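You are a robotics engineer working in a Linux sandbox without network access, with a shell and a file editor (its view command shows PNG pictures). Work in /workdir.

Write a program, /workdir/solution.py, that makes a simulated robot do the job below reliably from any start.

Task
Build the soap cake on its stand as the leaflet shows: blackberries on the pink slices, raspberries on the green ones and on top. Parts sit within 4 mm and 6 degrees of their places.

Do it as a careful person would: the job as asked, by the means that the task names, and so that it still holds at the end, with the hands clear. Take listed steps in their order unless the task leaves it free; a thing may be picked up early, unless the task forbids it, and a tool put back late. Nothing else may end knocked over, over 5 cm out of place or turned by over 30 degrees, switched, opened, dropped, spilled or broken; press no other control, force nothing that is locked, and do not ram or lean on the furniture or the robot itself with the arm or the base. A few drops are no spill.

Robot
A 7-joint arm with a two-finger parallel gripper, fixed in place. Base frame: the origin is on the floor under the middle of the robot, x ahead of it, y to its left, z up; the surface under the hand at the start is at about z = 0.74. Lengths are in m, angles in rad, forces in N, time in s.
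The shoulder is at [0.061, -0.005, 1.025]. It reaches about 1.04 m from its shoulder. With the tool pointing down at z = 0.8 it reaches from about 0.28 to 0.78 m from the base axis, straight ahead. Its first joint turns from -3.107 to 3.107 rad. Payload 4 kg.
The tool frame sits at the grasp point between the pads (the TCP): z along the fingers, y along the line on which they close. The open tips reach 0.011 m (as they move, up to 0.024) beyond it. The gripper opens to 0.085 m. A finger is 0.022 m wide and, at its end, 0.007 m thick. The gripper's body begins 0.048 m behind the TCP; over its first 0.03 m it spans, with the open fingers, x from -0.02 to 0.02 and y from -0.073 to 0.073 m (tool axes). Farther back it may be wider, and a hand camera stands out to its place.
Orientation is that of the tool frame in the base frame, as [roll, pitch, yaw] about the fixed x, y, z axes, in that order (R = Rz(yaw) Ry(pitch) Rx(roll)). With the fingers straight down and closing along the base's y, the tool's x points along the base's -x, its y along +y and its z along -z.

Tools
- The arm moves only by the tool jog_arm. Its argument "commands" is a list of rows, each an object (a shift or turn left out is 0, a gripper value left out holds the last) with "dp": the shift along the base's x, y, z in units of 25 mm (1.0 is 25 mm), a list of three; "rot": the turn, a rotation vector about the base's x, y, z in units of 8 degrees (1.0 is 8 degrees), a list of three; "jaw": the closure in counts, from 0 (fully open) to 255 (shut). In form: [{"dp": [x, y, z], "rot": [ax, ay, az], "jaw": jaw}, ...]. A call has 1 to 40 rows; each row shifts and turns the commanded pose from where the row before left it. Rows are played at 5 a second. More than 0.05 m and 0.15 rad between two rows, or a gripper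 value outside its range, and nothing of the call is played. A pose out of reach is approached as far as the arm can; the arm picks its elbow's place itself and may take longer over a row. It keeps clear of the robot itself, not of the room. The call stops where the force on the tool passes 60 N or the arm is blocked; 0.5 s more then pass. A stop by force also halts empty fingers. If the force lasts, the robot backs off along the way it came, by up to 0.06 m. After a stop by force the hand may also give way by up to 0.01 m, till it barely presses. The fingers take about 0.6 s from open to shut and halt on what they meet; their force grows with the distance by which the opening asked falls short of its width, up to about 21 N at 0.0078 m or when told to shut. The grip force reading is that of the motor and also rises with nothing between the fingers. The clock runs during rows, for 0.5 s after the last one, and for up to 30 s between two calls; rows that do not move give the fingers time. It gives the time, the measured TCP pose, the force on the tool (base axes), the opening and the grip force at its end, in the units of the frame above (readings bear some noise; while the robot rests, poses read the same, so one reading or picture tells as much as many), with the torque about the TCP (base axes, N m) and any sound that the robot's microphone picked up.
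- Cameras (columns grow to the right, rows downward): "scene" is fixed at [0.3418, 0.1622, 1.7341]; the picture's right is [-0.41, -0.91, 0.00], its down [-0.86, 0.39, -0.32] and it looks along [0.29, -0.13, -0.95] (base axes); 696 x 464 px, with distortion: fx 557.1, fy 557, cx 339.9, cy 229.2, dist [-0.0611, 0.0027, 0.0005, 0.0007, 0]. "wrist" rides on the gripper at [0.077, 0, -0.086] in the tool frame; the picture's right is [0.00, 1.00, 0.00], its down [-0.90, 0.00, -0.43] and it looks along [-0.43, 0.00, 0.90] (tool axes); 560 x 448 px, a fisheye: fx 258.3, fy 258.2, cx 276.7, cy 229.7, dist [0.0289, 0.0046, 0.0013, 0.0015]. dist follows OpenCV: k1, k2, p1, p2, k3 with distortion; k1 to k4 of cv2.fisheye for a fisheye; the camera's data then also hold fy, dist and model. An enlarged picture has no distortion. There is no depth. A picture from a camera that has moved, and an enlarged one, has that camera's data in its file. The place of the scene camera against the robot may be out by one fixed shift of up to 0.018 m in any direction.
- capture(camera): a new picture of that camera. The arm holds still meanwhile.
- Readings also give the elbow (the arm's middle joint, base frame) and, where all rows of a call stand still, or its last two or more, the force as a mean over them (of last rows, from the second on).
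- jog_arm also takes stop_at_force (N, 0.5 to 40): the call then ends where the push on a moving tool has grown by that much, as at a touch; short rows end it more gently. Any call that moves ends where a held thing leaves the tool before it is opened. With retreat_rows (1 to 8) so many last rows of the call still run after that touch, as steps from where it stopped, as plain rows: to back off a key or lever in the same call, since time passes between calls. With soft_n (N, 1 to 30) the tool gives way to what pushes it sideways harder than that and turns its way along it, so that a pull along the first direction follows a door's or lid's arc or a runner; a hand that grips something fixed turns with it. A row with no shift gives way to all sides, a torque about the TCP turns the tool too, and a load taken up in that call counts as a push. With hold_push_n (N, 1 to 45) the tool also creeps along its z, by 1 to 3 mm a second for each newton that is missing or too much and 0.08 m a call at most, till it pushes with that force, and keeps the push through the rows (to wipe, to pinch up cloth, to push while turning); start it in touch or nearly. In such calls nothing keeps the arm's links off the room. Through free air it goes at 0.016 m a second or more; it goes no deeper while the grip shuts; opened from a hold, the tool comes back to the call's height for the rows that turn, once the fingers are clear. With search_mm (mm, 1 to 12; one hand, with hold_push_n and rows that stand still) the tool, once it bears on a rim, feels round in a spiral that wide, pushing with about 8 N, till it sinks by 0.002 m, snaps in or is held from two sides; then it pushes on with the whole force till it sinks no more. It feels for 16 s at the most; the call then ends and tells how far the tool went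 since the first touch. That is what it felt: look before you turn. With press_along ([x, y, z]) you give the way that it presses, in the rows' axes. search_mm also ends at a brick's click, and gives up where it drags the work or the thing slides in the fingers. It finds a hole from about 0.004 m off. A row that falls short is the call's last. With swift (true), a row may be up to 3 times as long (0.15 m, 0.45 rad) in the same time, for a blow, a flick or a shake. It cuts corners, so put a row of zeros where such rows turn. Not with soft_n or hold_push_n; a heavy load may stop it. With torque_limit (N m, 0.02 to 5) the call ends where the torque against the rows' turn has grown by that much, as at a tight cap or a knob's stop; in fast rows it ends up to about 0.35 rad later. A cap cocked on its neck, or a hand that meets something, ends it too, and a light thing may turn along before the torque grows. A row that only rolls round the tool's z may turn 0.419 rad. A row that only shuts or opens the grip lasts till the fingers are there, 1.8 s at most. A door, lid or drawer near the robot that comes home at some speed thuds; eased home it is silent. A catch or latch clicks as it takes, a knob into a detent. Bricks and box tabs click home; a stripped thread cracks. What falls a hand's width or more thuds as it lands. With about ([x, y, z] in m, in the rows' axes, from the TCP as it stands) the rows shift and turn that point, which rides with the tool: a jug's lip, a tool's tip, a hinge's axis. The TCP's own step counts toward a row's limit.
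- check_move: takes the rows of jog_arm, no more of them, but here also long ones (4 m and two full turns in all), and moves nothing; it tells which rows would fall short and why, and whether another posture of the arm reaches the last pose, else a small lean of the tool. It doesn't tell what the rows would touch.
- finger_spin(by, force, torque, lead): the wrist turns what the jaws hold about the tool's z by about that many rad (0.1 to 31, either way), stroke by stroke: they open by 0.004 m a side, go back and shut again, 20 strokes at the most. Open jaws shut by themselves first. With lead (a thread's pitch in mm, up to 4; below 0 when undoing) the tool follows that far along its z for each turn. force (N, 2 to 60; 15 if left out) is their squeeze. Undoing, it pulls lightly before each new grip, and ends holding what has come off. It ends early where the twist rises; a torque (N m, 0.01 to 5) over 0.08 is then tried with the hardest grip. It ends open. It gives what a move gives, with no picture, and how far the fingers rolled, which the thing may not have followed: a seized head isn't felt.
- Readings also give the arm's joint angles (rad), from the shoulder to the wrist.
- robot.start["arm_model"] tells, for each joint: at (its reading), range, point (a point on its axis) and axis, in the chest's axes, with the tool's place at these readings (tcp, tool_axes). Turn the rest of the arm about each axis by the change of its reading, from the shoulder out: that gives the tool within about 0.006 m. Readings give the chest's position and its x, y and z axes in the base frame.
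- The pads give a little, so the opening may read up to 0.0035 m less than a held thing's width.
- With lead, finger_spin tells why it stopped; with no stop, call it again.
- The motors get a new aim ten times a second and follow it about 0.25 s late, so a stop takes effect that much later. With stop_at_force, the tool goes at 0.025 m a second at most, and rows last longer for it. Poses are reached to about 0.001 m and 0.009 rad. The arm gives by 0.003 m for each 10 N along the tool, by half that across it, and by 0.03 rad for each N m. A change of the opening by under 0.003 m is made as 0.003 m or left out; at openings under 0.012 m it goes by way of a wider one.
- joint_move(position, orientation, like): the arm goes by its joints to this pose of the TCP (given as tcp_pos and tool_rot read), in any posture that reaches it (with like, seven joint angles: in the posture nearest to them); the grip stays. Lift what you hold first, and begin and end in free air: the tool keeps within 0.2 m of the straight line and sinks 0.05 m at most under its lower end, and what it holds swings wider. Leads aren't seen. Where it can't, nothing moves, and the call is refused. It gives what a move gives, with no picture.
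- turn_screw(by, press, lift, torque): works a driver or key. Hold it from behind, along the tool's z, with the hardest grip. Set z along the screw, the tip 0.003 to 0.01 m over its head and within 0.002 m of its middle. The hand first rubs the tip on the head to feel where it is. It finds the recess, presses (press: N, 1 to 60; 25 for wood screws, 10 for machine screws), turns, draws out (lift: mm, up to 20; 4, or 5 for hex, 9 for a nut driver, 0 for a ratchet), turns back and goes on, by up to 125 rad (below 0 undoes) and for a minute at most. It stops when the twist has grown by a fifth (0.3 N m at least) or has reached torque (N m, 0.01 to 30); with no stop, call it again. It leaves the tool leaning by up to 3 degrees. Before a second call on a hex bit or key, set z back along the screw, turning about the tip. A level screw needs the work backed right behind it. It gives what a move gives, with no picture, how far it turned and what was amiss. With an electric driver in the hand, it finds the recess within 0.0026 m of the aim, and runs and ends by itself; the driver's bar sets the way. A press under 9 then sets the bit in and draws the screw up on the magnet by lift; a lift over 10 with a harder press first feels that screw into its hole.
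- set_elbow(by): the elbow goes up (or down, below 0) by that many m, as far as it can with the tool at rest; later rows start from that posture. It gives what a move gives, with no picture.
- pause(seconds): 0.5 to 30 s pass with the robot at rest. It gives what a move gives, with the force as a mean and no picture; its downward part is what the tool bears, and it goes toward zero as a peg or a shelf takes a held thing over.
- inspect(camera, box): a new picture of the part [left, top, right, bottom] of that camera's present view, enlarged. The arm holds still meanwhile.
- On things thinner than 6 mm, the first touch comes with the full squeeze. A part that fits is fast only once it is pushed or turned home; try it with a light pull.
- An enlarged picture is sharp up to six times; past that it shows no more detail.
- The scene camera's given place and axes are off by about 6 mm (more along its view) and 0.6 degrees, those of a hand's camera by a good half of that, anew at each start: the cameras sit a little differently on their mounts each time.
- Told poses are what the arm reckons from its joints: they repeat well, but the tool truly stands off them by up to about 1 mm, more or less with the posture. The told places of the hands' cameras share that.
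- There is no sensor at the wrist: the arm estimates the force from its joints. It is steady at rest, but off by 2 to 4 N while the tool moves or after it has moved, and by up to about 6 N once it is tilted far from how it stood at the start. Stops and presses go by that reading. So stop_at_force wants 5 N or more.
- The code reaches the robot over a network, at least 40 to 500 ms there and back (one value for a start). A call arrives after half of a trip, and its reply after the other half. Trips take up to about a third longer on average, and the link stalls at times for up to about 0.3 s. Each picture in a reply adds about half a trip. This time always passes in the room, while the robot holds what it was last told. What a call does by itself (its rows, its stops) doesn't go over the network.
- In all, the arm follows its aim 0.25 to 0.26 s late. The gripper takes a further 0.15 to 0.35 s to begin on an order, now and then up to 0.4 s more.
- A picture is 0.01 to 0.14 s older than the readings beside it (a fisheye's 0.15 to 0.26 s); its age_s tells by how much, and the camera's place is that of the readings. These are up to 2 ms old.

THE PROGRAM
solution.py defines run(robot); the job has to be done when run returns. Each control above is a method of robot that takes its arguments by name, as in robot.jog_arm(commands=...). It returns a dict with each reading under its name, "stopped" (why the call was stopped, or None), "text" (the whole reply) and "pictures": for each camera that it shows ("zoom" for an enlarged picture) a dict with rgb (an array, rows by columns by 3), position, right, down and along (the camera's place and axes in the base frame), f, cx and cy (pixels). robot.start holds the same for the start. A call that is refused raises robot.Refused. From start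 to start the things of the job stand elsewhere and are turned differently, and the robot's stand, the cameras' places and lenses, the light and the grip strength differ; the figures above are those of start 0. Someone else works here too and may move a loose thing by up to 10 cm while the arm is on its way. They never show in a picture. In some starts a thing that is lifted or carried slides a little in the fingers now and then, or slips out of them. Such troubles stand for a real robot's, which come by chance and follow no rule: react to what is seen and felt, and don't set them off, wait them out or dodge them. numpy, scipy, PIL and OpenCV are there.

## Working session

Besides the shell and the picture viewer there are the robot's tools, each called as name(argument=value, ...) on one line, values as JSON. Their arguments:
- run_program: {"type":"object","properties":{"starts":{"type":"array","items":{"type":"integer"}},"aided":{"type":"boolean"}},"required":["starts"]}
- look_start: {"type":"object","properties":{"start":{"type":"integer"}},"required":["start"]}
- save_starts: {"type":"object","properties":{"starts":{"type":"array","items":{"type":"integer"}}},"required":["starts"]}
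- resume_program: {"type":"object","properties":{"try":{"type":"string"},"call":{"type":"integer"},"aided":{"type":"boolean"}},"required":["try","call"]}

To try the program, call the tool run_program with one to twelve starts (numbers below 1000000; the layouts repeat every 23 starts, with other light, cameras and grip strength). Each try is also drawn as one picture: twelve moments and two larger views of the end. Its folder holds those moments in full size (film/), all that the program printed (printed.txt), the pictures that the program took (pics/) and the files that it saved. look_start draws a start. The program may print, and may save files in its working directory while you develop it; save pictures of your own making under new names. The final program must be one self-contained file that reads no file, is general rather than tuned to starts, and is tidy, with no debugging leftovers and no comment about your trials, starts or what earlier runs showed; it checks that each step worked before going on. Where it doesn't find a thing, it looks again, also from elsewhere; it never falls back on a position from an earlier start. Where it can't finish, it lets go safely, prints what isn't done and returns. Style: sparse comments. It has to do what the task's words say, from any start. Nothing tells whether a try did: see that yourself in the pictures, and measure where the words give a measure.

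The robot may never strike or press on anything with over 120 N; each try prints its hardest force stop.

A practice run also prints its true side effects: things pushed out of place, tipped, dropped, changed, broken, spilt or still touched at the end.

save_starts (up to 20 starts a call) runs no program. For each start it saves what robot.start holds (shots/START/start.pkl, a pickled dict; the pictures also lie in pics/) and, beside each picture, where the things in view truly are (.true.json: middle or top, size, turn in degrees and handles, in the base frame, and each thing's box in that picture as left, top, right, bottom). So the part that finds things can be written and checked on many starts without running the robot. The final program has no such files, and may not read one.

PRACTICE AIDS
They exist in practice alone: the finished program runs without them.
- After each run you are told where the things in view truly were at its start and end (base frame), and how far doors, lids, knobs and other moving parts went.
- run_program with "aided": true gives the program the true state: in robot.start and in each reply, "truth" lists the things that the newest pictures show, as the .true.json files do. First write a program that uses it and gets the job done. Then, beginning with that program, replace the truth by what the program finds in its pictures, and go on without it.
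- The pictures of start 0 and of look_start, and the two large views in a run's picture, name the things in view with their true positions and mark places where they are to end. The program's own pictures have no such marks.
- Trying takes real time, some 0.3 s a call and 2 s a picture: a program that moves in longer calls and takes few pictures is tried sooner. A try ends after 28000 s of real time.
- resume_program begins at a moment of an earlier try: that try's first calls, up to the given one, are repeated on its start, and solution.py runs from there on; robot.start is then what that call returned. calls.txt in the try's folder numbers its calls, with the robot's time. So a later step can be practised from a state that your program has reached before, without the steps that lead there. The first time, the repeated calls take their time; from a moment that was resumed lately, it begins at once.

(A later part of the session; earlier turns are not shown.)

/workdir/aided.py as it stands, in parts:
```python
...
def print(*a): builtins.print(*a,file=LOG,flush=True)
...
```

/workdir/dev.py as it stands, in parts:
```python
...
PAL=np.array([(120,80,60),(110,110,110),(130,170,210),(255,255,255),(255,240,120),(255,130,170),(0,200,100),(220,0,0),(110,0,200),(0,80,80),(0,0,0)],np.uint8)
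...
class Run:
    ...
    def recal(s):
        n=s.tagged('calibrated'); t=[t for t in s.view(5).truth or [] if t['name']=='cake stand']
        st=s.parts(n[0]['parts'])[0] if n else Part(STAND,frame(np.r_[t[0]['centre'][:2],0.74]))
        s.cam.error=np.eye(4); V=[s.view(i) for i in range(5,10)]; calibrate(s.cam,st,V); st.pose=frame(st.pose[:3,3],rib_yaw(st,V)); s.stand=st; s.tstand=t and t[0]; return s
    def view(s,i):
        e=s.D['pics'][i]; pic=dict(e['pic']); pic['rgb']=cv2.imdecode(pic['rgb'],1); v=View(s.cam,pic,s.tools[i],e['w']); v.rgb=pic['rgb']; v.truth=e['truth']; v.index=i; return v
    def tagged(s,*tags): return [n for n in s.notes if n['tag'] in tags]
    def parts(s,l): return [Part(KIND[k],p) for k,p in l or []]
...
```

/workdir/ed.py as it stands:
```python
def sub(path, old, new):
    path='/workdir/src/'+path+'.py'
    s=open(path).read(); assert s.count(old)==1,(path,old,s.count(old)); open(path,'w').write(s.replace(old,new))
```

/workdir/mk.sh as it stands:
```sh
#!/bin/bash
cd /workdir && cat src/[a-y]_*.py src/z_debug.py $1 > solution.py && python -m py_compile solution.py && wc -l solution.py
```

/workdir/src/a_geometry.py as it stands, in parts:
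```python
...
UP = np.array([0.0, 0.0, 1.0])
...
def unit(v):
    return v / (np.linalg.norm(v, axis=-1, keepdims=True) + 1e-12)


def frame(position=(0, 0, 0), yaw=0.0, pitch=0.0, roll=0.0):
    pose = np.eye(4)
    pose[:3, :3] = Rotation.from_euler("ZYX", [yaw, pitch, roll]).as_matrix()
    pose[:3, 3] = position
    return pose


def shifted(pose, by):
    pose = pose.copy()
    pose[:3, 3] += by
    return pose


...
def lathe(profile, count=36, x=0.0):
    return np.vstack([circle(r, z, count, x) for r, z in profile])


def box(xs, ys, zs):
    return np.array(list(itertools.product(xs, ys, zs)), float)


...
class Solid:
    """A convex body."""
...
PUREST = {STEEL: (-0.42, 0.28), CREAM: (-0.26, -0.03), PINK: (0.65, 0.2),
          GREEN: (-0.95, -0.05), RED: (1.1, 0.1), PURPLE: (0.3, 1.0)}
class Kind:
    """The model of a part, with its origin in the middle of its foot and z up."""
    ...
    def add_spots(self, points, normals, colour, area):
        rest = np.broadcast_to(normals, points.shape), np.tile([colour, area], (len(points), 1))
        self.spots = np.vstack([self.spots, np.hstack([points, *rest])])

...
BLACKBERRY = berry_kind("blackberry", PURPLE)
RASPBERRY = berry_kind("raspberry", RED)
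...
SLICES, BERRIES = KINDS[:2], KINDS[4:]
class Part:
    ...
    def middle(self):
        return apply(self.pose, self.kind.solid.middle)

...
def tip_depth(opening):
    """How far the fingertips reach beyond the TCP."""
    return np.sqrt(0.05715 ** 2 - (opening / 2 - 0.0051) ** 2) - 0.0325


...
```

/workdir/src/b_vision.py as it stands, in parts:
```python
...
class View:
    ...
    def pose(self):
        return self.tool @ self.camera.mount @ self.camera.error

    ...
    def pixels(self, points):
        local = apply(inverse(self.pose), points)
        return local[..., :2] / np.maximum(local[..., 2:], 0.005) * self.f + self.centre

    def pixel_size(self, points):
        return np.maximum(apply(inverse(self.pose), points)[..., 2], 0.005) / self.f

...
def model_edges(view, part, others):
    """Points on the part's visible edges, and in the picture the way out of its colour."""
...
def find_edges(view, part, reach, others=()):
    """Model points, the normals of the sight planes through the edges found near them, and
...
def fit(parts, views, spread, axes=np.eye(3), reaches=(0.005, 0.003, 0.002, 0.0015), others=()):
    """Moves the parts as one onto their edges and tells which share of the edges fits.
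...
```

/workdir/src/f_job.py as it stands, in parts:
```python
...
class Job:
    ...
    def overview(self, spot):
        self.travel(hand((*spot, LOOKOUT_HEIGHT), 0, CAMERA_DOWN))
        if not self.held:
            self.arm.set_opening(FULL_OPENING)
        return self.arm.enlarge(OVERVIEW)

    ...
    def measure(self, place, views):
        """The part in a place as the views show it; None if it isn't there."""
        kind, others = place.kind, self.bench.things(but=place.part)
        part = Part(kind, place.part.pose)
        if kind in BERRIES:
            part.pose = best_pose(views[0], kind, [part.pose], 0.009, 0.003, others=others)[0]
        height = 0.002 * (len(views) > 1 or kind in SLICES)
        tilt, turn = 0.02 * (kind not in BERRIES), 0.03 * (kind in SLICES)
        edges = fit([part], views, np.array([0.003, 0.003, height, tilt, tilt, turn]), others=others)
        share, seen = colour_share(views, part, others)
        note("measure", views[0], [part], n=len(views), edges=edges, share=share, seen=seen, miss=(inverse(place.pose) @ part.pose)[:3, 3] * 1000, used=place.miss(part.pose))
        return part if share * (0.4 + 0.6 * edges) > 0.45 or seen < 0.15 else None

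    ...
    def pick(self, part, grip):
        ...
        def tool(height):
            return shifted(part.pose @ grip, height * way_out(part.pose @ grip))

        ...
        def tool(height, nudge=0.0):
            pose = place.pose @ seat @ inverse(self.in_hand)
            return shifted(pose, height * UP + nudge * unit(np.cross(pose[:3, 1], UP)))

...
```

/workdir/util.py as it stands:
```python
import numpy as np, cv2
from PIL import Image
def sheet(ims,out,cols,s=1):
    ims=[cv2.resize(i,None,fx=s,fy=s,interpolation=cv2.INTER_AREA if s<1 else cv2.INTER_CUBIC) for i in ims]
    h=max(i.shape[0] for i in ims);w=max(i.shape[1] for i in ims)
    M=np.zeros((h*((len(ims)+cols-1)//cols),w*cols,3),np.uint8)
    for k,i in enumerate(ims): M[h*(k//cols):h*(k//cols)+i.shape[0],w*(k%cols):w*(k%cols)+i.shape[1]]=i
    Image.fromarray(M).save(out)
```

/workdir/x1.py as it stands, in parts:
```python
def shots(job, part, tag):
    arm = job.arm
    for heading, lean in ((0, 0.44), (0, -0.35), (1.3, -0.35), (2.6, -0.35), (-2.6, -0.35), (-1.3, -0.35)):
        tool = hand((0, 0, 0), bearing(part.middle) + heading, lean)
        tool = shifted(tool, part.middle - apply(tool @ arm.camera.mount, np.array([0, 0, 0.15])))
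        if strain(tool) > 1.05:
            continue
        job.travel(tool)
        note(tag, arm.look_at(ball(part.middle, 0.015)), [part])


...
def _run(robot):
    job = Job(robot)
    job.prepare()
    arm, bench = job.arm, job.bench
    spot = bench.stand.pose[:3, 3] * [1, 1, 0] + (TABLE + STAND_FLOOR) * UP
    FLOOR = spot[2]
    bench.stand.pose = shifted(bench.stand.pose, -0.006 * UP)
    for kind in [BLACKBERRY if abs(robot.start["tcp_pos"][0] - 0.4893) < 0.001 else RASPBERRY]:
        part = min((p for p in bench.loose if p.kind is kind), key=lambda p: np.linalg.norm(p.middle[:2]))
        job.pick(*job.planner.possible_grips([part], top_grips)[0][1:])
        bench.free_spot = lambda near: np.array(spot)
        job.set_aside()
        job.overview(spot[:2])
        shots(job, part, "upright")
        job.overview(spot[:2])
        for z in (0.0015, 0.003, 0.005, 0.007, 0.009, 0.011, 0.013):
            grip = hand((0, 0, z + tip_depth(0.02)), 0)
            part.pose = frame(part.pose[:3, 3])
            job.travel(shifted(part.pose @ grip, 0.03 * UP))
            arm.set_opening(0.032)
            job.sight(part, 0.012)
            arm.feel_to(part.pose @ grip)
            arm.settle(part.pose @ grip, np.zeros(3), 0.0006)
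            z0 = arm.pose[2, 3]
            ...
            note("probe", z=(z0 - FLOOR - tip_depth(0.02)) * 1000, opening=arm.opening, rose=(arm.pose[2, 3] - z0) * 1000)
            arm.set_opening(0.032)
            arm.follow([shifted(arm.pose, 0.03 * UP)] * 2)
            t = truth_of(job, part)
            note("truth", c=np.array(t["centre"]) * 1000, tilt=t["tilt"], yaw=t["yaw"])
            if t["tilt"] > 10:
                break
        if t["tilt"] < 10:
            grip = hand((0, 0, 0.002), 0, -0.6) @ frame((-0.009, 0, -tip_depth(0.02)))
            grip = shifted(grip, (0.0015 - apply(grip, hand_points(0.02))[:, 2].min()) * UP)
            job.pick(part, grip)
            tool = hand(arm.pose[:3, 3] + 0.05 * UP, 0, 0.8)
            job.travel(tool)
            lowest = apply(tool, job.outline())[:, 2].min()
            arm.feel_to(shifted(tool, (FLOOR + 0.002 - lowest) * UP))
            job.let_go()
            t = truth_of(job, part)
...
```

run_program(starts=[0,1], aided=true)

```text
start 0: the program ran to its end; ended at 195 s after 122 calls; force stops 0; side effects: none; picture: runs/014_start0/film.png
truly, at the start (base frame, m): cake stand middle [0.55, 0.033, 0.766], turned -98.0 degrees; pink cake slice middle [0.532, 0.317, 0.771], turned 90.0 degrees; soap blackberry middle [0.722, 0.343, 0.754], turned -90.0 degrees; green cake slice middle [0.629, 0.317, 0.771], turned 90.0 degrees; big soap raspberry middle [0.722, 0.243, 0.754], turned -90.0 degrees; pink cake slice middle [0.532, -0.29, 0.771], turned -84.0 degrees; soap blackberry middle [0.722, 0.293, 0.754], turned -90.0 degrees; green cake slice middle [0.618, -0.183, 0.771], turned 96.0 degrees; big soap raspberry middle [0.722, 0.193, 0.754], turned -90.0 degrees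; pink cake slice middle [0.629, -0.28, 0.771], turned -84.0 degrees; soap blackberry middle [0.708, -0.147, 0.754], turned -84.0 degrees; green cake slice middle [0.522, -0.193, 0.771], turned 96.0 degrees; big soap raspberry middle [0.719, -0.246, 0.754], turned -84.0 degrees; pink cake slice middle [0.629, 0.219, 0.771], turned -90.0 degrees; soap blackberry middle [0.713, -0.197, 0.754], turned -84.0 degrees; green cake slice middle [0.532, 0.219, 0.771], turned -90.0 degrees
truly, at the end (base frame, m): cake stand middle [0.55, 0.033, 0.766], turned -98.0 degrees; pink cake slice middle [0.532, 0.317, 0.771], turned 90.0 degrees; soap blackberry middle [0.722, 0.343, 0.754], turned -90.0 degrees; green cake slice middle [0.629, 0.317, 0.771], turned 90.0 degrees; big soap raspberry middle [0.722, 0.243, 0.754], turned -90.0 degrees; pink cake slice middle [0.532, -0.29, 0.771], turned -84.0 degrees; soap blackberry middle [0.722, 0.293, 0.754], turned -90.0 degrees; green cake slice middle [0.618, -0.183, 0.771], turned 96.0 degrees; big soap raspberry middle [0.722, 0.193, 0.754], turned -90.0 degrees; pink cake slice middle [0.629, -0.28, 0.771], turned -84.0 degrees; soap blackberry middle [0.552, 0.033, 0.796], turned 112.0 degrees; green cake slice middle [0.522, -0.193, 0.771], turned 96.0 degrees; big soap raspberry middle [0.719, -0.246, 0.754], turned -84.0 degrees; pink cake slice middle [0.629, 0.219, 0.771], turned -90.0 degrees; soap blackberry middle [0.713, -0.197, 0.754], turned -84.0 degrees; green cake slice middle [0.532, 0.219, 0.771], turned -90.0 degrees
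CRASH

start 1: the program ran to its end; ended at 215 s after 125 calls; force stops 0; side effects: none; picture: runs/014_start1/film.png
truly, at the start (base frame, m): cake stand middle [0.56, 0.041, 0.766], turned -91.0 degrees; pink cake slice middle [0.534, 0.314, 0.771], turned 90.0 degrees; soap blackberry middle [0.724, 0.34, 0.754], turned -90.0 degrees; green cake slice middle [0.631, 0.314, 0.771], turned 90.0 degrees; big soap raspberry middle [0.724, 0.24, 0.754], turned -90.0 degrees; pink cake slice middle [0.413, -0.263, 0.771], turned -105.0 degrees; soap blackberry middle [0.724, 0.29, 0.754], turned -90.0 degrees; green cake slice middle [0.531, -0.193, 0.771], turned 75.0 degrees; big soap raspberry middle [0.724, 0.19, 0.754], turned -90.0 degrees; pink cake slice middle [0.507, -0.288, 0.771], turned -105.0 degrees; soap blackberry middle [0.628, -0.192, 0.754], turned -105.0 degrees; green cake slice middle [0.438, -0.169, 0.771], turned 75.0 degrees; big soap raspberry middle [0.603, -0.288, 0.754], turned -105.0 degrees; pink cake slice middle [0.631, 0.216, 0.771], turned -90.0 degrees; soap blackberry middle [0.615, -0.24, 0.754], turned -105.0 degrees; green cake slice middle [0.534, 0.216, 0.771], turned -90.0 degrees
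truly, at the end (base frame, m): cake stand middle [0.56, 0.041, 0.766], turned -91.0 degrees; pink cake slice middle [0.534, 0.314, 0.771], turned 90.0 degrees; soap blackberry middle [0.724, 0.34, 0.754], turned -90.0 degrees; green cake slice middle [0.631, 0.314, 0.771], turned 90.0 degrees; big soap raspberry middle [0.724, 0.24, 0.754], turned -90.0 degrees; pink cake slice middle [0.413, -0.263, 0.771], turned -105.0 degrees; soap blackberry middle [0.724, 0.29, 0.754], turned -90.0 degrees; green cake slice middle [0.531, -0.193, 0.771], turned 75.0 degrees; big soap raspberry middle [0.724, 0.19, 0.754], turned -90.0 degrees; pink cake slice middle [0.507, -0.288, 0.771], turned -105.0 degrees; soap blackberry middle [0.628, -0.192, 0.754], turned -105.0 degrees; green cake slice middle [0.438, -0.169, 0.771], turned 75.0 degrees; big soap raspberry middle [0.603, -0.288, 0.754], turned -105.0 degrees; pink cake slice middle [0.631, 0.216, 0.771], turned -90.0 degrees; soap blackberry middle [0.615, -0.24, 0.754], turned -105.0 degrees; green cake slice middle [0.534, 0.216, 0.771], turned -90.0 degrees
CRASH
```

```bash
cd /workdir && for s in 0 1; do grep -v " sight " runs/014_start$s/log.txt | cut -c1-130 | grep -v -E "upright|lying"; done
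```

```text
c24 calibrated v5 stand [550.1, 33.3, 766.1] edges=1.00 yaw=-8.25
c33 gripped    opening=0.0209 slack=[0.4 -0.3 -0.4] lean=0
c36 held v13 blackberry [549.8, 33.3, 866.2] edges=0.92 share=0.96 free=None shift=[0.3 0.5 0.2] pitch=-5.094e-11
c40 aside  blackberry [550.7, 33.1, 796.3] tilt=0.36
c67 probe    z=1.86 opening=0.0209 rose=0
c70 truth    c=[550.0 35.0 796.0] tilt=0 yaw=96.00
c75 probe    z=3.66 opening=0.0209 rose=0
c78 truth    c=[550.0 35.0 796.0] tilt=0 yaw=97.00
c82 probe    z=4.56 opening=0.0209 rose=0
c85 truth    c=[550.0 35.0 796.0] tilt=0 yaw=98.00
c89 probe    z=7.16 opening=0.0188 rose=0.1
c92 truth    c=[550.0 34.0 796.0] tilt=0 yaw=99.00
c97 probe    z=8.66 opening=0.0165 rose=2.40
c100 truth    c=[551.0 34.0 796.0] tilt=0 yaw=114.00
c104 probe    z=10.76 opening=0.0165 rose=0.20
c107 truth    c=[551.0 34.0 796.0] tilt=0 yaw=114.00
c113 probe    z=13.26 opening=0 rose=6.50
c116 truth    c=[552.0 33.0 796.0] tilt=0 yaw=112.00
Traceback (most recent call last):
  File "solution.py", line 1672, in run
    _run(_Spy(robot))
    ~~~~^^^^^^^^^^^^^
  File "solution.py", line 1733, in _run
    job.pick(part, grip)
    ~~~~~~~~^^^^^^^^^^^^
  File "solution.py", line 1441, in pick
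    self.sight(part, 0.006)
    ~~~~~~~~~~^^^^^^^^^^^^^
  File "solution.py", line 1350, in sight
    raise Surprise(f"the {kind.name} is not where it was")
<run_path>.Surprise: the blackberry is not where it was
calls 122 pics 38 cpu 6 sim 194.6
c24 calibrated v5 stand [560.1, 41.6, 766.1] edges=1.00 yaw=-1.75
c33 gripped    opening=0.0195 slack=[1.0 0.5 0.4] lean=0
c35 held v13 raspberry [559.5, 39.9, 866.1] edges=0.92 share=0.91 free=None shift=[0.2 0.5 0.2] pitch=1.933e-10
c39 aside  raspberry [560.5, 41.8, 795.9] tilt=0.21
c65 probe    z=1.16 opening=0.0195 rose=0.1
c68 truth    c=[560.0 41.0 766.0] tilt=0 yaw=-91.00
c73 probe    z=3.26 opening=0.0195 rose=0
c76 truth    c=[560.0 41.0 766.0] tilt=0 yaw=-91.00
c80 probe    z=5.36 opening=0.0185 rose=0.80
c83 truth    c=[560.0 41.0 766.0] tilt=0 yaw=-91.00
c87 probe    z=6.76 opening=0.0182 rose=0.30
c90 truth    c=[560.0 41.0 766.0] tilt=0 yaw=-91.00
c98 probe    z=8.86 opening=0.0172 rose=0.1
c101 truth    c=[560.0 41.0 766.0] tilt=0 yaw=-91.00
c109 probe    z=10.36 opening=0.0158 rose=0.50
c112 truth    c=[560.0 41.0 766.0] tilt=0 yaw=-91.00
c116 probe    z=13.76 opening=0 rose=6.20
c119 truth    c=[560.0 41.0 766.0] tilt=0 yaw=-91.00
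Traceback (most recent call last):
  File "solution.py", line 1672, in run
    _run(_Spy(robot))
    ~~~~^^^^^^^^^^^^^
  File "solution.py", line 1733, in _run
    job.pick(part, grip)
    ~~~~~~~~^^^^^^^^^^^^
  File "solution.py", line 1441, in pick
    self.sight(part, 0.006)
    ~~~~~~~~~~^^^^^^^^^^^^^
  File "solution.py", line 1350, in sight
    raise Surprise(f"the {kind.name} is not where it was")
<run_path>.Surprise: the raspberry is not where it was
calls 125 pics 38 cpu 7 sim 214.4
```

```bash
cd /workdir && python - <<'EOF'
s=open('x1.py').read()
s=s.replace("for z in (0.0015, 0.003, 0.005, 0.007, 0.009, 0.011, 0.013):","for z in (0.0015,):")
s=s.replace("        shots(job, part, \"upright\")\n        job.overview(spot[:2])\n","")
s=s.replace("            job.pick(part, grip)\n","            job.sight = lambda *a: None\n            job.pick(part, grip)\n")
s=s.replace("frame((-0.009, 0, -tip_depth(0.02)))","frame((-0.008, 0, -tip_depth(0.02)))")
s=s.replace("key=lambda p: np.linalg.norm(p.middle[:2]))","key=lambda p: np.linalg.norm(p.middle[:2] - [0.7, 0.2 if kind is RASPBERRY else -0.15]))")
s=s.replace("((0, 0.44), (0, -0.35), (1.3, -0.35), (2.6, -0.35), (-2.6, -0.35), (-1.3, -0.35))","((0, 0.44), (0, -0.35), (1.0, -0.2), (2.0, 0), (-2.0, 0), (-1.0, -0.2), (0, 0.9))")
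open('x1.py','w').write(s)
EOF
./mk.sh x1.py
```

```text
1744 solution.py
```

run_program(starts=[0,1], aided=true)

```text
start 0: the program ran to its end; ended at 148 s after 76 calls; force stops 0; side effects: none; picture: runs/015_start0/film.png
truly, at the start (base frame, m): cake stand middle [0.55, 0.033, 0.766], turned -98.0 degrees; pink cake slice middle [0.532, 0.317, 0.771], turned 90.0 degrees; soap blackberry middle [0.722, 0.343, 0.754], turned -90.0 degrees; green cake slice middle [0.629, 0.317, 0.771], turned 90.0 degrees; big soap raspberry middle [0.722, 0.243, 0.754], turned -90.0 degrees; pink cake slice middle [0.532, -0.29, 0.771], turned -84.0 degrees; soap blackberry middle [0.722, 0.293, 0.754], turned -90.0 degrees; green cake slice middle [0.618, -0.183, 0.771], turned 96.0 degrees; big soap raspberry middle [0.722, 0.193, 0.754], turned -90.0 degrees; pink cake slice middle [0.629, -0.28, 0.771], turned -84.0 degrees; soap blackberry middle [0.708, -0.147, 0.754], turned -84.0 degrees; green cake slice middle [0.522, -0.193, 0.771], turned 96.0 degrees; big soap raspberry middle [0.719, -0.246, 0.754], turned -84.0 degrees; pink cake slice middle [0.629, 0.219, 0.771], turned -90.0 degrees; soap blackberry middle [0.713, -0.197, 0.754], turned -84.0 degrees; green cake slice middle [0.532, 0.219, 0.771], turned -90.0 degrees
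truly, at the end (base frame, m): cake stand middle [0.55, 0.033, 0.766], turned -98.0 degrees; pink cake slice middle [0.532, 0.317, 0.771], turned 90.0 degrees; soap blackberry middle [0.722, 0.343, 0.754], turned -90.0 degrees; green cake slice middle [0.629, 0.317, 0.771], turned 90.0 degrees; big soap raspberry middle [0.722, 0.243, 0.754], turned -90.0 degrees; pink cake slice middle [0.532, -0.29, 0.771], turned -84.0 degrees; soap blackberry middle [0.722, 0.293, 0.754], turned -90.0 degrees; green cake slice middle [0.618, -0.183, 0.771], turned 96.0 degrees; big soap raspberry middle [0.722, 0.193, 0.754], turned -90.0 degrees; pink cake slice middle [0.629, -0.28, 0.771], turned -84.0 degrees; soap blackberry middle [0.569, 0.033, 0.795], turned 62.0 degrees; green cake slice middle [0.522, -0.193, 0.771], turned 96.0 degrees; big soap raspberry middle [0.719, -0.246, 0.754], turned -84.0 degrees; pink cake slice middle [0.629, 0.219, 0.771], turned -90.0 degrees; green cake slice middle [0.532, 0.219, 0.771], turned -90.0 degrees; big soap raspberry middle [0.724, -0.296, 0.754], turned -84.0 degrees

start 1: the program ran to its end; ended at 163 s after 79 calls; force stops 0; side effects: none; picture: runs/015_start1/film.png
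truly, at the start (base frame, m): cake stand middle [0.56, 0.041, 0.766], turned -91.0 degrees; pink cake slice middle [0.534, 0.314, 0.771], turned 90.0 degrees; soap blackberry middle [0.724, 0.34, 0.754], turned -90.0 degrees; green cake slice middle [0.631, 0.314, 0.771], turned 90.0 degrees; big soap raspberry middle [0.724, 0.24, 0.754], turned -90.0 degrees; pink cake slice middle [0.413, -0.263, 0.771], turned -105.0 degrees; soap blackberry middle [0.724, 0.29, 0.754], turned -90.0 degrees; green cake slice middle [0.531, -0.193, 0.771], turned 75.0 degrees; big soap raspberry middle [0.724, 0.19, 0.754], turned -90.0 degrees; pink cake slice middle [0.507, -0.288, 0.771], turned -105.0 degrees; soap blackberry middle [0.628, -0.192, 0.754], turned -105.0 degrees; green cake slice middle [0.438, -0.169, 0.771], turned 75.0 degrees; big soap raspberry middle [0.603, -0.288, 0.754], turned -105.0 degrees; pink cake slice middle [0.631, 0.216, 0.771], turned -90.0 degrees; soap blackberry middle [0.615, -0.24, 0.754], turned -105.0 degrees; green cake slice middle [0.534, 0.216, 0.771], turned -90.0 degrees
truly, at the end (base frame, m): cake stand middle [0.56, 0.041, 0.766], turned -91.0 degrees; pink cake slice middle [0.534, 0.314, 0.771], turned 90.0 degrees; soap blackberry middle [0.724, 0.34, 0.754], turned -90.0 degrees; green cake slice middle [0.631, 0.314, 0.771], turned 90.0 degrees; big soap raspberry middle [0.724, 0.24, 0.754], turned -90.0 degrees; pink cake slice middle [0.413, -0.263, 0.771], turned -105.0 degrees; soap blackberry middle [0.724, 0.29, 0.754], turned -90.0 degrees; green cake slice middle [0.531, -0.193, 0.771], turned 75.0 degrees; big soap raspberry middle [0.582, 0.044, 0.795], turned 53.0 degrees; pink cake slice middle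 [0.507, -0.288, 0.771], turned -105.0 degrees; soap blackberry middle [0.628, -0.192, 0.754], turned -105.0 degrees; green cake slice middle [0.438, -0.169, 0.771], turned 75.0 degrees; big soap raspberry middle [0.603, -0.288, 0.754], turned -105.0 degrees; pink cake slice middle [0.631, 0.216, 0.771], turned -90.0 degrees; soap blackberry middle [0.615, -0.24, 0.754], turned -105.0 degrees; green cake slice middle [0.534, 0.216, 0.771], turned -90.0 degrees
```

```bash
cd /workdir && for s in 0 1; do grep -E "truth|gripped|Error|Surprise" runs/015_start$s/log.txt | cut -c1-130; done; cat > t17.py <<'EOF'
from dev import *
def crop(v,p,size=230,rad=0.015):
    u=v.pixels(p.middle).astype(int); r=int(rad/v.pixel_size(p.middle)); im=np.pad(v.rgb,((300,300),(300,300),(0,0))); im=cv2.resize(im[u[1]+300-r:u[1]+300+r,u[0]+300-r:u[0]+300+r],(size,size),interpolation=cv2.INTER_CUBIC)
    return (255*(im/255.)**0.7).astype(np.uint8)
if __name__=='__main__':
    ims=[]
    for run,tag in (('014_start0','upright'),('014_start1','upright'),('015_start0','lying'),('015_start1','lying')):
        R=Run(run); row=[crop(R.view(n['view']),R.parts(n['parts'])[0]) for n in R.tagged(tag)][:6]
        ims+=row+[0*row[0]]*(6-len(row))
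    sheet(ims,'tmp/a.png',6)
EOF
python t17.py
```

```text
c33 gripped    opening=0.0209 slack=[0.1 0.2 0.6] lean=0
c51 truth    c=[549.0 34.0 796.0] tilt=0 yaw=177.00
c55 gripped    opening=0.0203 slack=[0.0 0.1 0.0] lean=0.60
c60 truth    c=[569.0 33.0 795.0] tilt=104 yaw=62.00
c33 gripped    opening=0.0195 slack=[-0.5 -0.1 0.1] lean=0.15
c53 truth    c=[560.0 43.0 796.0] tilt=0 yaw=142.00
c57 gripped    opening=0.0191 slack=[0.4 0.3 0.5] lean=0.60
c62 truth    c=[582.0 44.0 795.0] tilt=104 yaw=53.00
```

View /workdir/tmp/a.png

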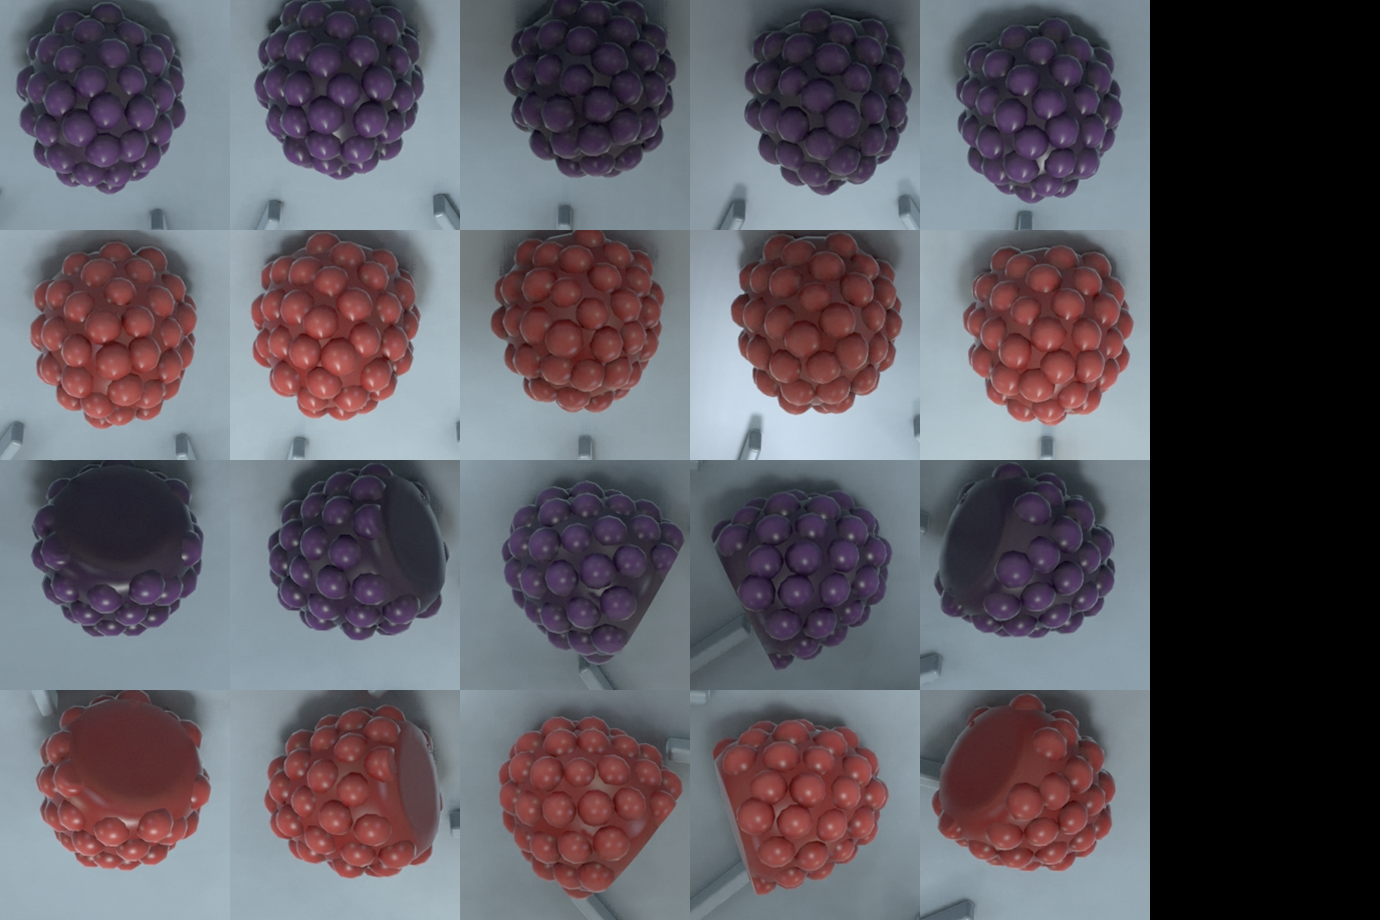

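```bash
cd /workdir && cat > t18.py <<'EOF'
from dev import *
def crops(v,p,size=220,rad=0.022):
    u=v.pixels(p.middle).astype(int); r=int(rad/v.pixel_size(p.middle)); out=[]
    f=np.linalg.norm(v.hue-v.cast-PUREST[p.kind.colour],axis=-1)
    for im in ((255*(v.rgb/255.)**0.6).astype(np.uint8),PAL[v.colours],np.dstack([np.clip(f*170,0,255).astype(np.uint8)]*3)):
        im=np.pad(im,((300,300),(300,300),(0,0))); out.append(cv2.resize(im[u[1]+300-r:u[1]+300+r,u[0]+300-r:u[0]+300+r],(size,size),interpolation=cv2.INTER_CUBIC))
    return out
if __name__=='__main__':
    ims=[]
    for run,vs in (('012_start1',(87,95)),('012_start2',(114,)),('012_start4',(117,))):
        R=Run(run)
        for n in R.tagged('held'):
            if n['view'] in vs: ims+=crops(R.view(n['view']),R.parts(n['parts'])[0])
    R=Run('012_start4'); p=R.parts(R.tagged('misplaced')[-1]['parts'])[0]
    for i in (141,142,143,144): ims+=crops(R.view(i),p)
    sheet(ims,'tmp/a.png',6)
EOF
python t18.py
```

```text
(no output)
```

View /workdir/tmp/a.png

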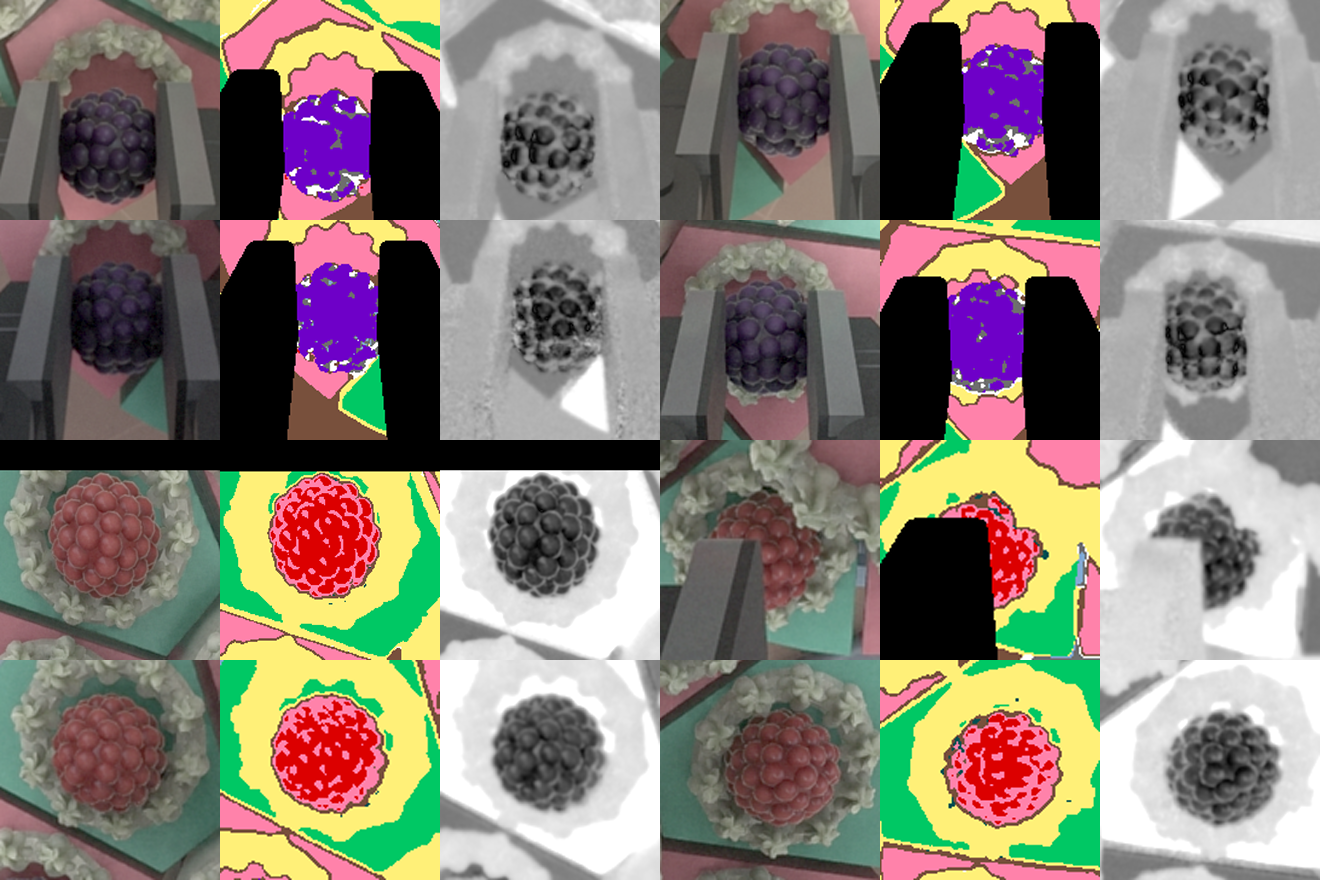

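```bash
cd /workdir && python - <<'EOF'
from ed import sub
sub('a_geometry','''    radius, middle = 0.011, 0.009
    angles = np.radians([-50, -25, 0, 22, 45, 67, 85])
    body = lathe(np.c_[radius * np.cos(angles), middle + radius * np.sin(angles)], 16)
    kind = Kind(name, colour, body, 0.0195, 0.002)
    outward = unit(body - middle * UP)
    kind.add_spots(body - 0.0015 * outward, outward, colour, 1)
    kind.solid = Solid(lathe([(radius, 0), (radius, 0.012), (0.005, 0.021)], 8))
''','''    body = lathe([(0.0087, 0), (0.0103, 0.0035), (0.0109, 0.008), (0.0102, 0.0125), (0.0079, 0.0165),
                  (0.0045, 0.0192), (0.001, 0.0202)], 16)
    kind = Kind(name, colour, body, 0.02, 0.002)
    outward = unit(body - BERRY_MIDDLE * UP)
    kind.add_spots(body - 0.0015 * outward, outward, colour, 1)
    kind.solid = Solid(lathe([(0.011, 0), (0.011, 0.012), (0.005, 0.021)], 8))
''')
sub('a_geometry','''RING_HEIGHT = 0.007
''','''RING_HEIGHT = 0.007
BERRY_MIDDLE = 0.009
''')
sub('b_vision','''    hue = np.mean([view.sample(view.hue, lane) for lane in lanes], 0) - view.cast
    foreign = np.linalg.norm(hue - PUREST[part.kind.colour], axis=-1)
    if part.kind in BERRIES:
        foreign = np.maximum(foreign, 0.45)
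''','''    foreign = view.foreign(part.kind, lanes)
''')
sub('b_vision','''    @staticmethod
    def sample(image, pixels):''','''    def foreign(self, kind, lanes):
        """How unlike a kind's colour the picture is along lines of pixels, side by side."""
        hue = np.mean([self.sample(self.hue, lane) for lane in lanes], 0) - self.cast
        foreign = np.linalg.norm(hue - PUREST[kind.colour], axis=-1)
        return np.clip(foreign, 0.45, CAP[0]) if kind in BERRIES else foreign

    @staticmethod
    def sample(image, pixels):''')
sub('b_vision','''def robust_weights(''','''CAP = [0.85]


def best_outline(views, part, shifts, others=()):
    """The pose, among shifted ones, at which a berry's outline shows the most contrast."""
    scores = -2 * np.linalg.norm(shifts, axis=1)
    for view in views:
        points, outward = model_edges(view, part, others)
        if len(points):
            pixels, step = view.pixels(points + shifts[:, None]), 0.001 * outward / view.pixel_size(part.middle)
            inside, outside = ([pixels + side * k * step for k in (0.7, 1.5, 2.5)] for side in (-1, 1))
            contrast = view.foreign(part.kind, outside) - view.foreign(part.kind, inside)
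            clear = (view.sample(view.hidden, inside[-1]) | view.sample(view.hidden, outside[-1])) == 0
            scores += (contrast * clear).sum(1) / 100
    return shifted(part.pose, shifts[scores.argmax()])


def robust_weights(''')
EOF
cat > t19.py <<'EOF'
from dev import *
import dev
def others_of(R,n,p): return [q for q in R.parts(n['cake'])+R.parts(n['loose']) if np.abs(q.middle-p.middle).max()>0.009]
data=[]
for run in [f'012_start{i}' for i in range(1,5)]+['011_start4']:
    R=Run(run)
    if run[:3]=='011': R.recal()
    for n in R.tagged('held','measure'):
        p=R.parts(n['parts'])[0]
        if p.kind not in BERRIES: continue
        if n['tag']=='measure' and n['values']['n']==3 and hash((n['view'],int(p.middle[0]*100)))%2 and n['values'].get('used',0)<0.6: continue
        V=[R.view(n['view']+k) for k in range(n['values'].get('n',1))]
        T=[t for v in V for t in v.truth if 'berry' in t['name'] and np.linalg.norm(np.array(t['centre'])-p.middle)<0.012]
        if not T or T[0]['tilt']>20: continue
        data.append((run,n,V,p,others_of(R,n,p),np.array(T[0]['centre'])-[0,0,0.0103]))
rng=np.random.default_rng(0)
for cap in (0.75,0.85,1.0,2):
    CAP[0]=cap; E={}
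    for run,n,V,p,others,t in data:
        if n['tag']=='held':
            x=unit(np.cross(V[0].tool[:3,1],UP)); q=Part(p.kind,frame(t+x*rng.uniform(-.005,.005)))
            q.pose=best_outline(V,q,np.arange(-.009,.0091,.0005)[:,None]*x,others)
            e0=q.pose[:3,3]-t
            ed=fit([q],V,np.array([0.002,0.001,0,0,0,0]),np.array([x,V[0].tool[:3,1],UP]).T,reaches=(0.002,0.0015),others=others)
        else:
            q=Part(p.kind,frame(t+np.r_[rng.uniform(-.003,.003,2),0])); s=np.arange(-.007,.0071,.001)
            q.pose=best_outline(V,q,box(s,s,[0]),others); e0=q.pose[:3,3]-t
            ed=fit([q],V,np.array([0.002,0.002,0.002*(len(V)>1),0,0,0]),reaches=(0.002,0.0015),others=others)
        e=(q.pose[:3,3]-t)*1000
        E.setdefault((n['tag'],len(V),p.kind.name[:4]),[]).append([np.linalg.norm(e0[:2])*1000,np.linalg.norm(e[:2]),e[2],ed,n['view']])
    print('cap',cap)
    for k,e in sorted(E.items()):
        e=np.array(e); print('  ',k,len(e),'coarse',e[:,0].mean().round(2),e[:,0].max().round(1),'fit',e[:,1].mean().round(2),e[:,1].max().round(1),'z',e[:,2].mean().round(2),e[:,2].std().round(2),'edges',e[:,3].min().round(2),e[e[:,1].argmax(),4])
EOF
python t19.py
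```

```text
cap 0.75
   ('held', 1, 'blac') 21 coarse 1.69 4.4 fit 1.53 3.9 z -0.0 0.0 edges 0.29 95.0
   ('held', 1, 'rasp') 18 coarse 0.7 1.5 fit 0.71 1.3 z -0.0 0.0 edges 0.37 118.0
   ('measure', 1, 'blac') 18 coarse 1.47 3.1 fit 1.24 2.5 z -0.0 0.0 edges 0.51 83.0
   ('measure', 1, 'rasp') 16 coarse 1.77 3.0 fit 1.49 3.4 z -0.0 0.0 edges 0.51 161.0
   ('measure', 3, 'blac') 39 coarse 0.97 2.3 fit 0.76 2.4 z -1.93 0.66 edges 0.39 170.0
   ('measure', 3, 'rasp') 13 coarse 0.82 1.6 fit 0.69 1.2 z -1.94 0.69 edges 0.76 170.0
cap 0.85
   ('held', 1, 'blac') 21 coarse 1.72 3.5 fit 1.33 2.6 z -0.0 0.0 edges 0.52 77.0
   ('held', 1, 'rasp') 18 coarse 0.68 1.6 fit 0.92 1.6 z -0.0 0.0 edges 0.49 118.0
   ('measure', 1, 'blac') 18 coarse 1.23 3.3 fit 1.15 3.2 z -0.0 0.0 edges 0.79 83.0
   ('measure', 1, 'rasp') 16 coarse 1.55 3.1 fit 1.22 2.1 z -0.0 0.0 edges 0.77 146.0
   ('measure', 3, 'blac') 39 coarse 0.74 1.5 fit 0.63 1.1 z -1.54 0.55 edges 0.75 89.0
   ('measure', 3, 'rasp') 13 coarse 0.87 1.6 fit 0.67 1.2 z -1.62 0.59 edges 0.86 170.0
cap 1.0
   ('held', 1, 'blac') 21 coarse 1.31 2.7 fit 1.2 2.4 z -0.0 0.0 edges 0.38 77.0
   ('held', 1, 'rasp') 18 coarse 0.77 1.6 fit 1.09 1.7 z -0.0 0.0 edges 0.61 118.0
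   ('measure', 1, 'blac') 18 coarse 1.03 2.1 fit 0.86 1.8 z -0.0 0.0 edges 0.89 83.0
   ('measure', 1, 'rasp') 16 coarse 1.36 3.0 fit 1.05 1.9 z -0.0 0.0 edges 0.9 146.0
   ('measure', 3, 'blac') 39 coarse 0.77 1.5 fit 0.63 1.0 z -0.99 0.46 edges 0.91 170.0
   ('measure', 3, 'rasp') 13 coarse 0.83 1.7 fit 0.65 1.1 z -1.2 0.5 edges 0.95 170.0
cap 2
   ('held', 1, 'blac') 21 coarse 1.24 2.7 fit 1.34 3.2 z -0.0 0.0 edges 0.56 95.0
   ('held', 1, 'rasp') 18 coarse 1.26 1.8 fit 1.22 2.3 z -0.0 0.0 edges 0.81 155.0
   ('measure', 1, 'blac') 18 coarse 0.87 1.5 fit 0.79 1.7 z -0.0 0.0 edges 0.89 83.0
   ('measure', 1, 'rasp') 16 coarse 0.78 2.1 fit 0.9 1.7 z 0.0 0.0 edges 0.98 156.0
   ('measure', 3, 'blac') 39 coarse 0.75 1.5 fit 0.64 1.0 z -0.73 0.44 edges 0.92 131.0
   ('measure', 3, 'rasp') 13 coarse 0.59 1.3 fit 0.65 1.1 z -0.62 0.43 edges 0.98 170.0
```

```bash
cd /workdir && python - <<'EOF'
from ed import sub
sub('b_vision','''        return np.clip(foreign, 0.45, CAP[0]) if kind in BERRIES else foreign
''','''        if kind in BERRIES:
            light = np.mean([self.sample(self.light, lane) for lane in lanes], 0)
            foreign = np.clip(foreign, 0.45, CAP[0]) + CAP[1 + (kind is RASPBERRY)] * light
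        return foreign
''')
sub('b_vision','CAP = [0.85]','CAP = [0.85, 0, 0]')
s=open('t19.py').read()
s=s.replace("for cap in (0.75,0.85,1.0,2):\n    CAP[0]=cap;","for cap in ((2,0.3,0.1),(2,0.6,0.2),(1,0.3,0.1),(1,0.6,0.3)):\n    CAP[:]=cap;")
s=s.replace("e[:,3].min().round(2),","e[:,3].min().round(2),e[:,5:].mean(0).round(1),e[:,5:].std(0).round(1),").replace("ed,n['view']])","ed,n['view'],*(e@V[0].tool[:3,:2])])")
open('t19.py','w').write(s)
EOF
python t19.py | cut -c1-150
```

```text
cap (2, 0.3, 0.1)
   ('held', 1, 'blac') 21 coarse 1.19 2.9 fit 1.23 2.9 z -0.0 0.0 edges 0.65 [ 1.1 -0.2] [0.6 0.3] 117.0
   ('held', 1, 'rasp') 18 coarse 1.2 2.0 fit 1.2 2.3 z -0.0 0.0 edges 0.81 [ 1.2 -0. ] [0.4 0.3] 155.0
   ('measure', 1, 'blac') 18 coarse 0.8 1.7 fit 0.8 1.6 z -0.0 0.0 edges 0.91 [ 0.5 -0.4] [0.4 0.4] 83.0
   ('measure', 1, 'rasp') 16 coarse 0.89 1.7 fit 0.91 1.7 z 0.0 0.0 edges 0.98 [ 0.7 -0.4] [0.6 0.4] 156.0
   ('measure', 3, 'blac') 39 coarse 0.76 1.4 fit 0.65 1.0 z -0.85 0.46 edges 0.91 [-0.1  0. ] [0.5 0.5] 147.0
   ('measure', 3, 'rasp') 13 coarse 0.77 1.2 fit 0.66 1.1 z -0.68 0.45 edges 0.98 [0.1 0.1] [0.6 0.4] 170.0
cap (2, 0.6, 0.2)
   ('held', 1, 'blac') 21 coarse 1.15 2.6 fit 1.21 3.0 z -0.0 0.0 edges 0.67 [ 1.1 -0.2] [0.6 0.3] 117.0
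   ('held', 1, 'rasp') 18 coarse 1.27 2.1 fit 1.2 2.2 z -0.0 0.0 edges 0.87 [ 1.2 -0. ] [0.4 0.3] 155.0
   ('measure', 1, 'blac') 18 coarse 0.92 1.8 fit 0.87 1.6 z -0.0 0.0 edges 0.83 [ 0.6 -0.4] [0.4 0.4] 83.0
   ('measure', 1, 'rasp') 16 coarse 0.79 2.2 fit 0.92 1.7 z -0.0 0.0 edges 0.96 [ 0.7 -0.4] [0.6 0.4] 156.0
   ('measure', 3, 'blac') 39 coarse 0.8 1.6 fit 0.68 1.1 z -0.85 0.44 edges 0.84 [-0.1  0. ] [0.5 0.5] 147.0
   ('measure', 3, 'rasp') 13 coarse 0.86 1.5 fit 0.66 1.1 z -0.72 0.47 edges 0.98 [0.1 0.1] [0.6 0.4] 170.0
cap (1, 0.3, 0.1)
   ('held', 1, 'blac') 21 coarse 1.1 2.7 fit 1.14 2.4 z -0.0 0.0 edges 0.69 [ 1.  -0.2] [0.5 0.3] 77.0
   ('held', 1, 'rasp') 18 coarse 0.8 1.6 fit 1.09 1.7 z -0.0 0.0 edges 0.65 [ 1.  -0.1] [0.4 0.3] 118.0
   ('measure', 1, 'blac') 18 coarse 0.94 2.1 fit 0.89 1.7 z -0.0 0.0 edges 0.91 [ 0.6 -0.4] [0.4 0.4] 83.0
   ('measure', 1, 'rasp') 16 coarse 1.31 3.0 fit 1.05 1.9 z -0.0 0.0 edges 0.89 [ 0.9 -0.4] [0.5 0.4] 146.0
   ('measure', 3, 'blac') 39 coarse 0.72 1.5 fit 0.64 1.0 z -1.01 0.48 edges 0.9 [-0.1  0. ] [0.5 0.5] 119.0
   ('measure', 3, 'rasp') 13 coarse 0.9 1.7 fit 0.66 1.1 z -1.21 0.51 edges 0.95 [0.1 0.1] [0.6 0.4] 170.0
cap (1, 0.6, 0.3)
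   ('held', 1, 'blac') 21 coarse 1.16 2.7 fit 1.13 2.4 z -0.0 0.0 edges 0.82 [ 1.  -0.2] [0.5 0.3] 77.0
   ('held', 1, 'rasp') 18 coarse 0.82 1.7 fit 1.11 2.1 z -0.0 0.0 edges 0.72 [ 1.1 -0. ] [0.4 0.3] 155.0
   ('measure', 1, 'blac') 18 coarse 0.92 1.5 fit 0.89 1.7 z -0.0 0.0 edges 0.89 [ 0.6 -0.4] [0.4 0.4] 83.0
   ('measure', 1, 'rasp') 16 coarse 1.24 2.1 fit 1.04 1.9 z -0.0 0.0 edges 0.89 [ 0.9 -0.3] [0.5 0.3] 146.0
   ('measure', 3, 'blac') 39 coarse 0.85 1.5 fit 0.66 1.0 z -0.99 0.47 edges 0.79 [-0.  0.] [0.5 0.5] 119.0
   ('measure', 3, 'rasp') 13 coarse 0.88 1.5 fit 0.66 1.1 z -1.22 0.54 edges 0.95 [0.1 0.1] [0.6 0.4] 170.0
```

```bash
cd /workdir && python - <<'EOF'
from ed import sub
sub('b_vision','''        if kind in BERRIES:
            light = np.mean([self.sample(self.light, lane) for lane in lanes], 0)
            foreign = np.clip(foreign, 0.45, CAP[0]) + CAP[1 + (kind is RASPBERRY)] * light
        return foreign
''','''        if kind in BERRIES:
            foreign = np.maximum(foreign, 0.45)
        if kind is BLACKBERRY:
            foreign += 0.3 * np.mean([self.sample(self.light, lane) for lane in lanes], 0)
        return foreign
''')
sub('b_vision','CAP = [0.85, 0, 0]\n\n\n','')
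EOF
cat > t20.py <<'EOF'
from dev import *
def others_of(R,n,p): return [q for q in R.parts(n['cake'])+R.parts(n['loose']) if np.abs(q.middle-p.middle).max()>0.009]
rows=[]
def collect(V,q,others):
    fit([q],V,np.array([0.003,0.003,0,0,0,0]),others=others)
    for v in V:
        P,N,_=find_edges(v,q,0.0025,others)
        N=N*np.sign(((P-q.middle)*N).sum(1))[:,None]
        res=-((P-v.eye)*N).sum(1)
        rows.extend(np.c_[N[:,2],res*1000,np.full(len(P),q.kind is RASPBERRY)])
for run in ('014_start0','014_start1'):
    R=Run(run); ns=R.tagged('upright'); p=R.parts(ns[0]['parts'])[0]
    collect([R.view(n['view']) for n in ns],Part(p.kind,frame(np.r_[p.pose[:2,3],0.786])),[])
def summary():
    r=np.array(rows); b=np.arange(-.8,.81,.2)
    for k in (0,1): print(k,[ (round(x+.1,1).item(),round(np.median(r[m,1]),2).item()) for x in b[:-1] if (m:=(r[:,0]>x)&(r[:,0]<=x+.2)&(r[:,2]==k)).sum()>10])
    rows.clear()
summary()
for run in [f'012_start{i}' for i in range(2,5)]:
    R=Run(run)
    for n in R.tagged('measure'):
        p=R.parts(n['parts'])[0]
        if p.kind in BERRIES and n['values']['n']==3 and p.pose[2,3]<0.85 and n['values']['used']<0.6:
            collect([R.view(n['view']+k) for k in range(3)],Part(p.kind,frame(np.r_[p.pose[:2,3],0.833])),others_of(R,n,p))
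summary()
EOF
python t20.py
```

```text
0 [(-0.7, -0.07), (-0.5, -0.01), (-0.3, 0.77), (-0.1, 0.26), (0.1, -0.3), (0.3, -0.56), (0.5, -0.52), (0.7, -0.5)]
1 [(-0.7, 0.07), (-0.5, 0.69), (-0.3, 0.56), (-0.1, 0.34), (0.1, -0.18), (0.3, -0.3), (0.5, -0.36), (0.7, -0.22)]
0 [(-0.1, -0.01), (0.1, -0.03), (0.3, -0.12), (0.5, 0.05), (0.7, 0.34)]
1 [(-0.1, 0.21), (0.1, 0.09), (0.3, -0.03), (0.5, 0.13)]
```

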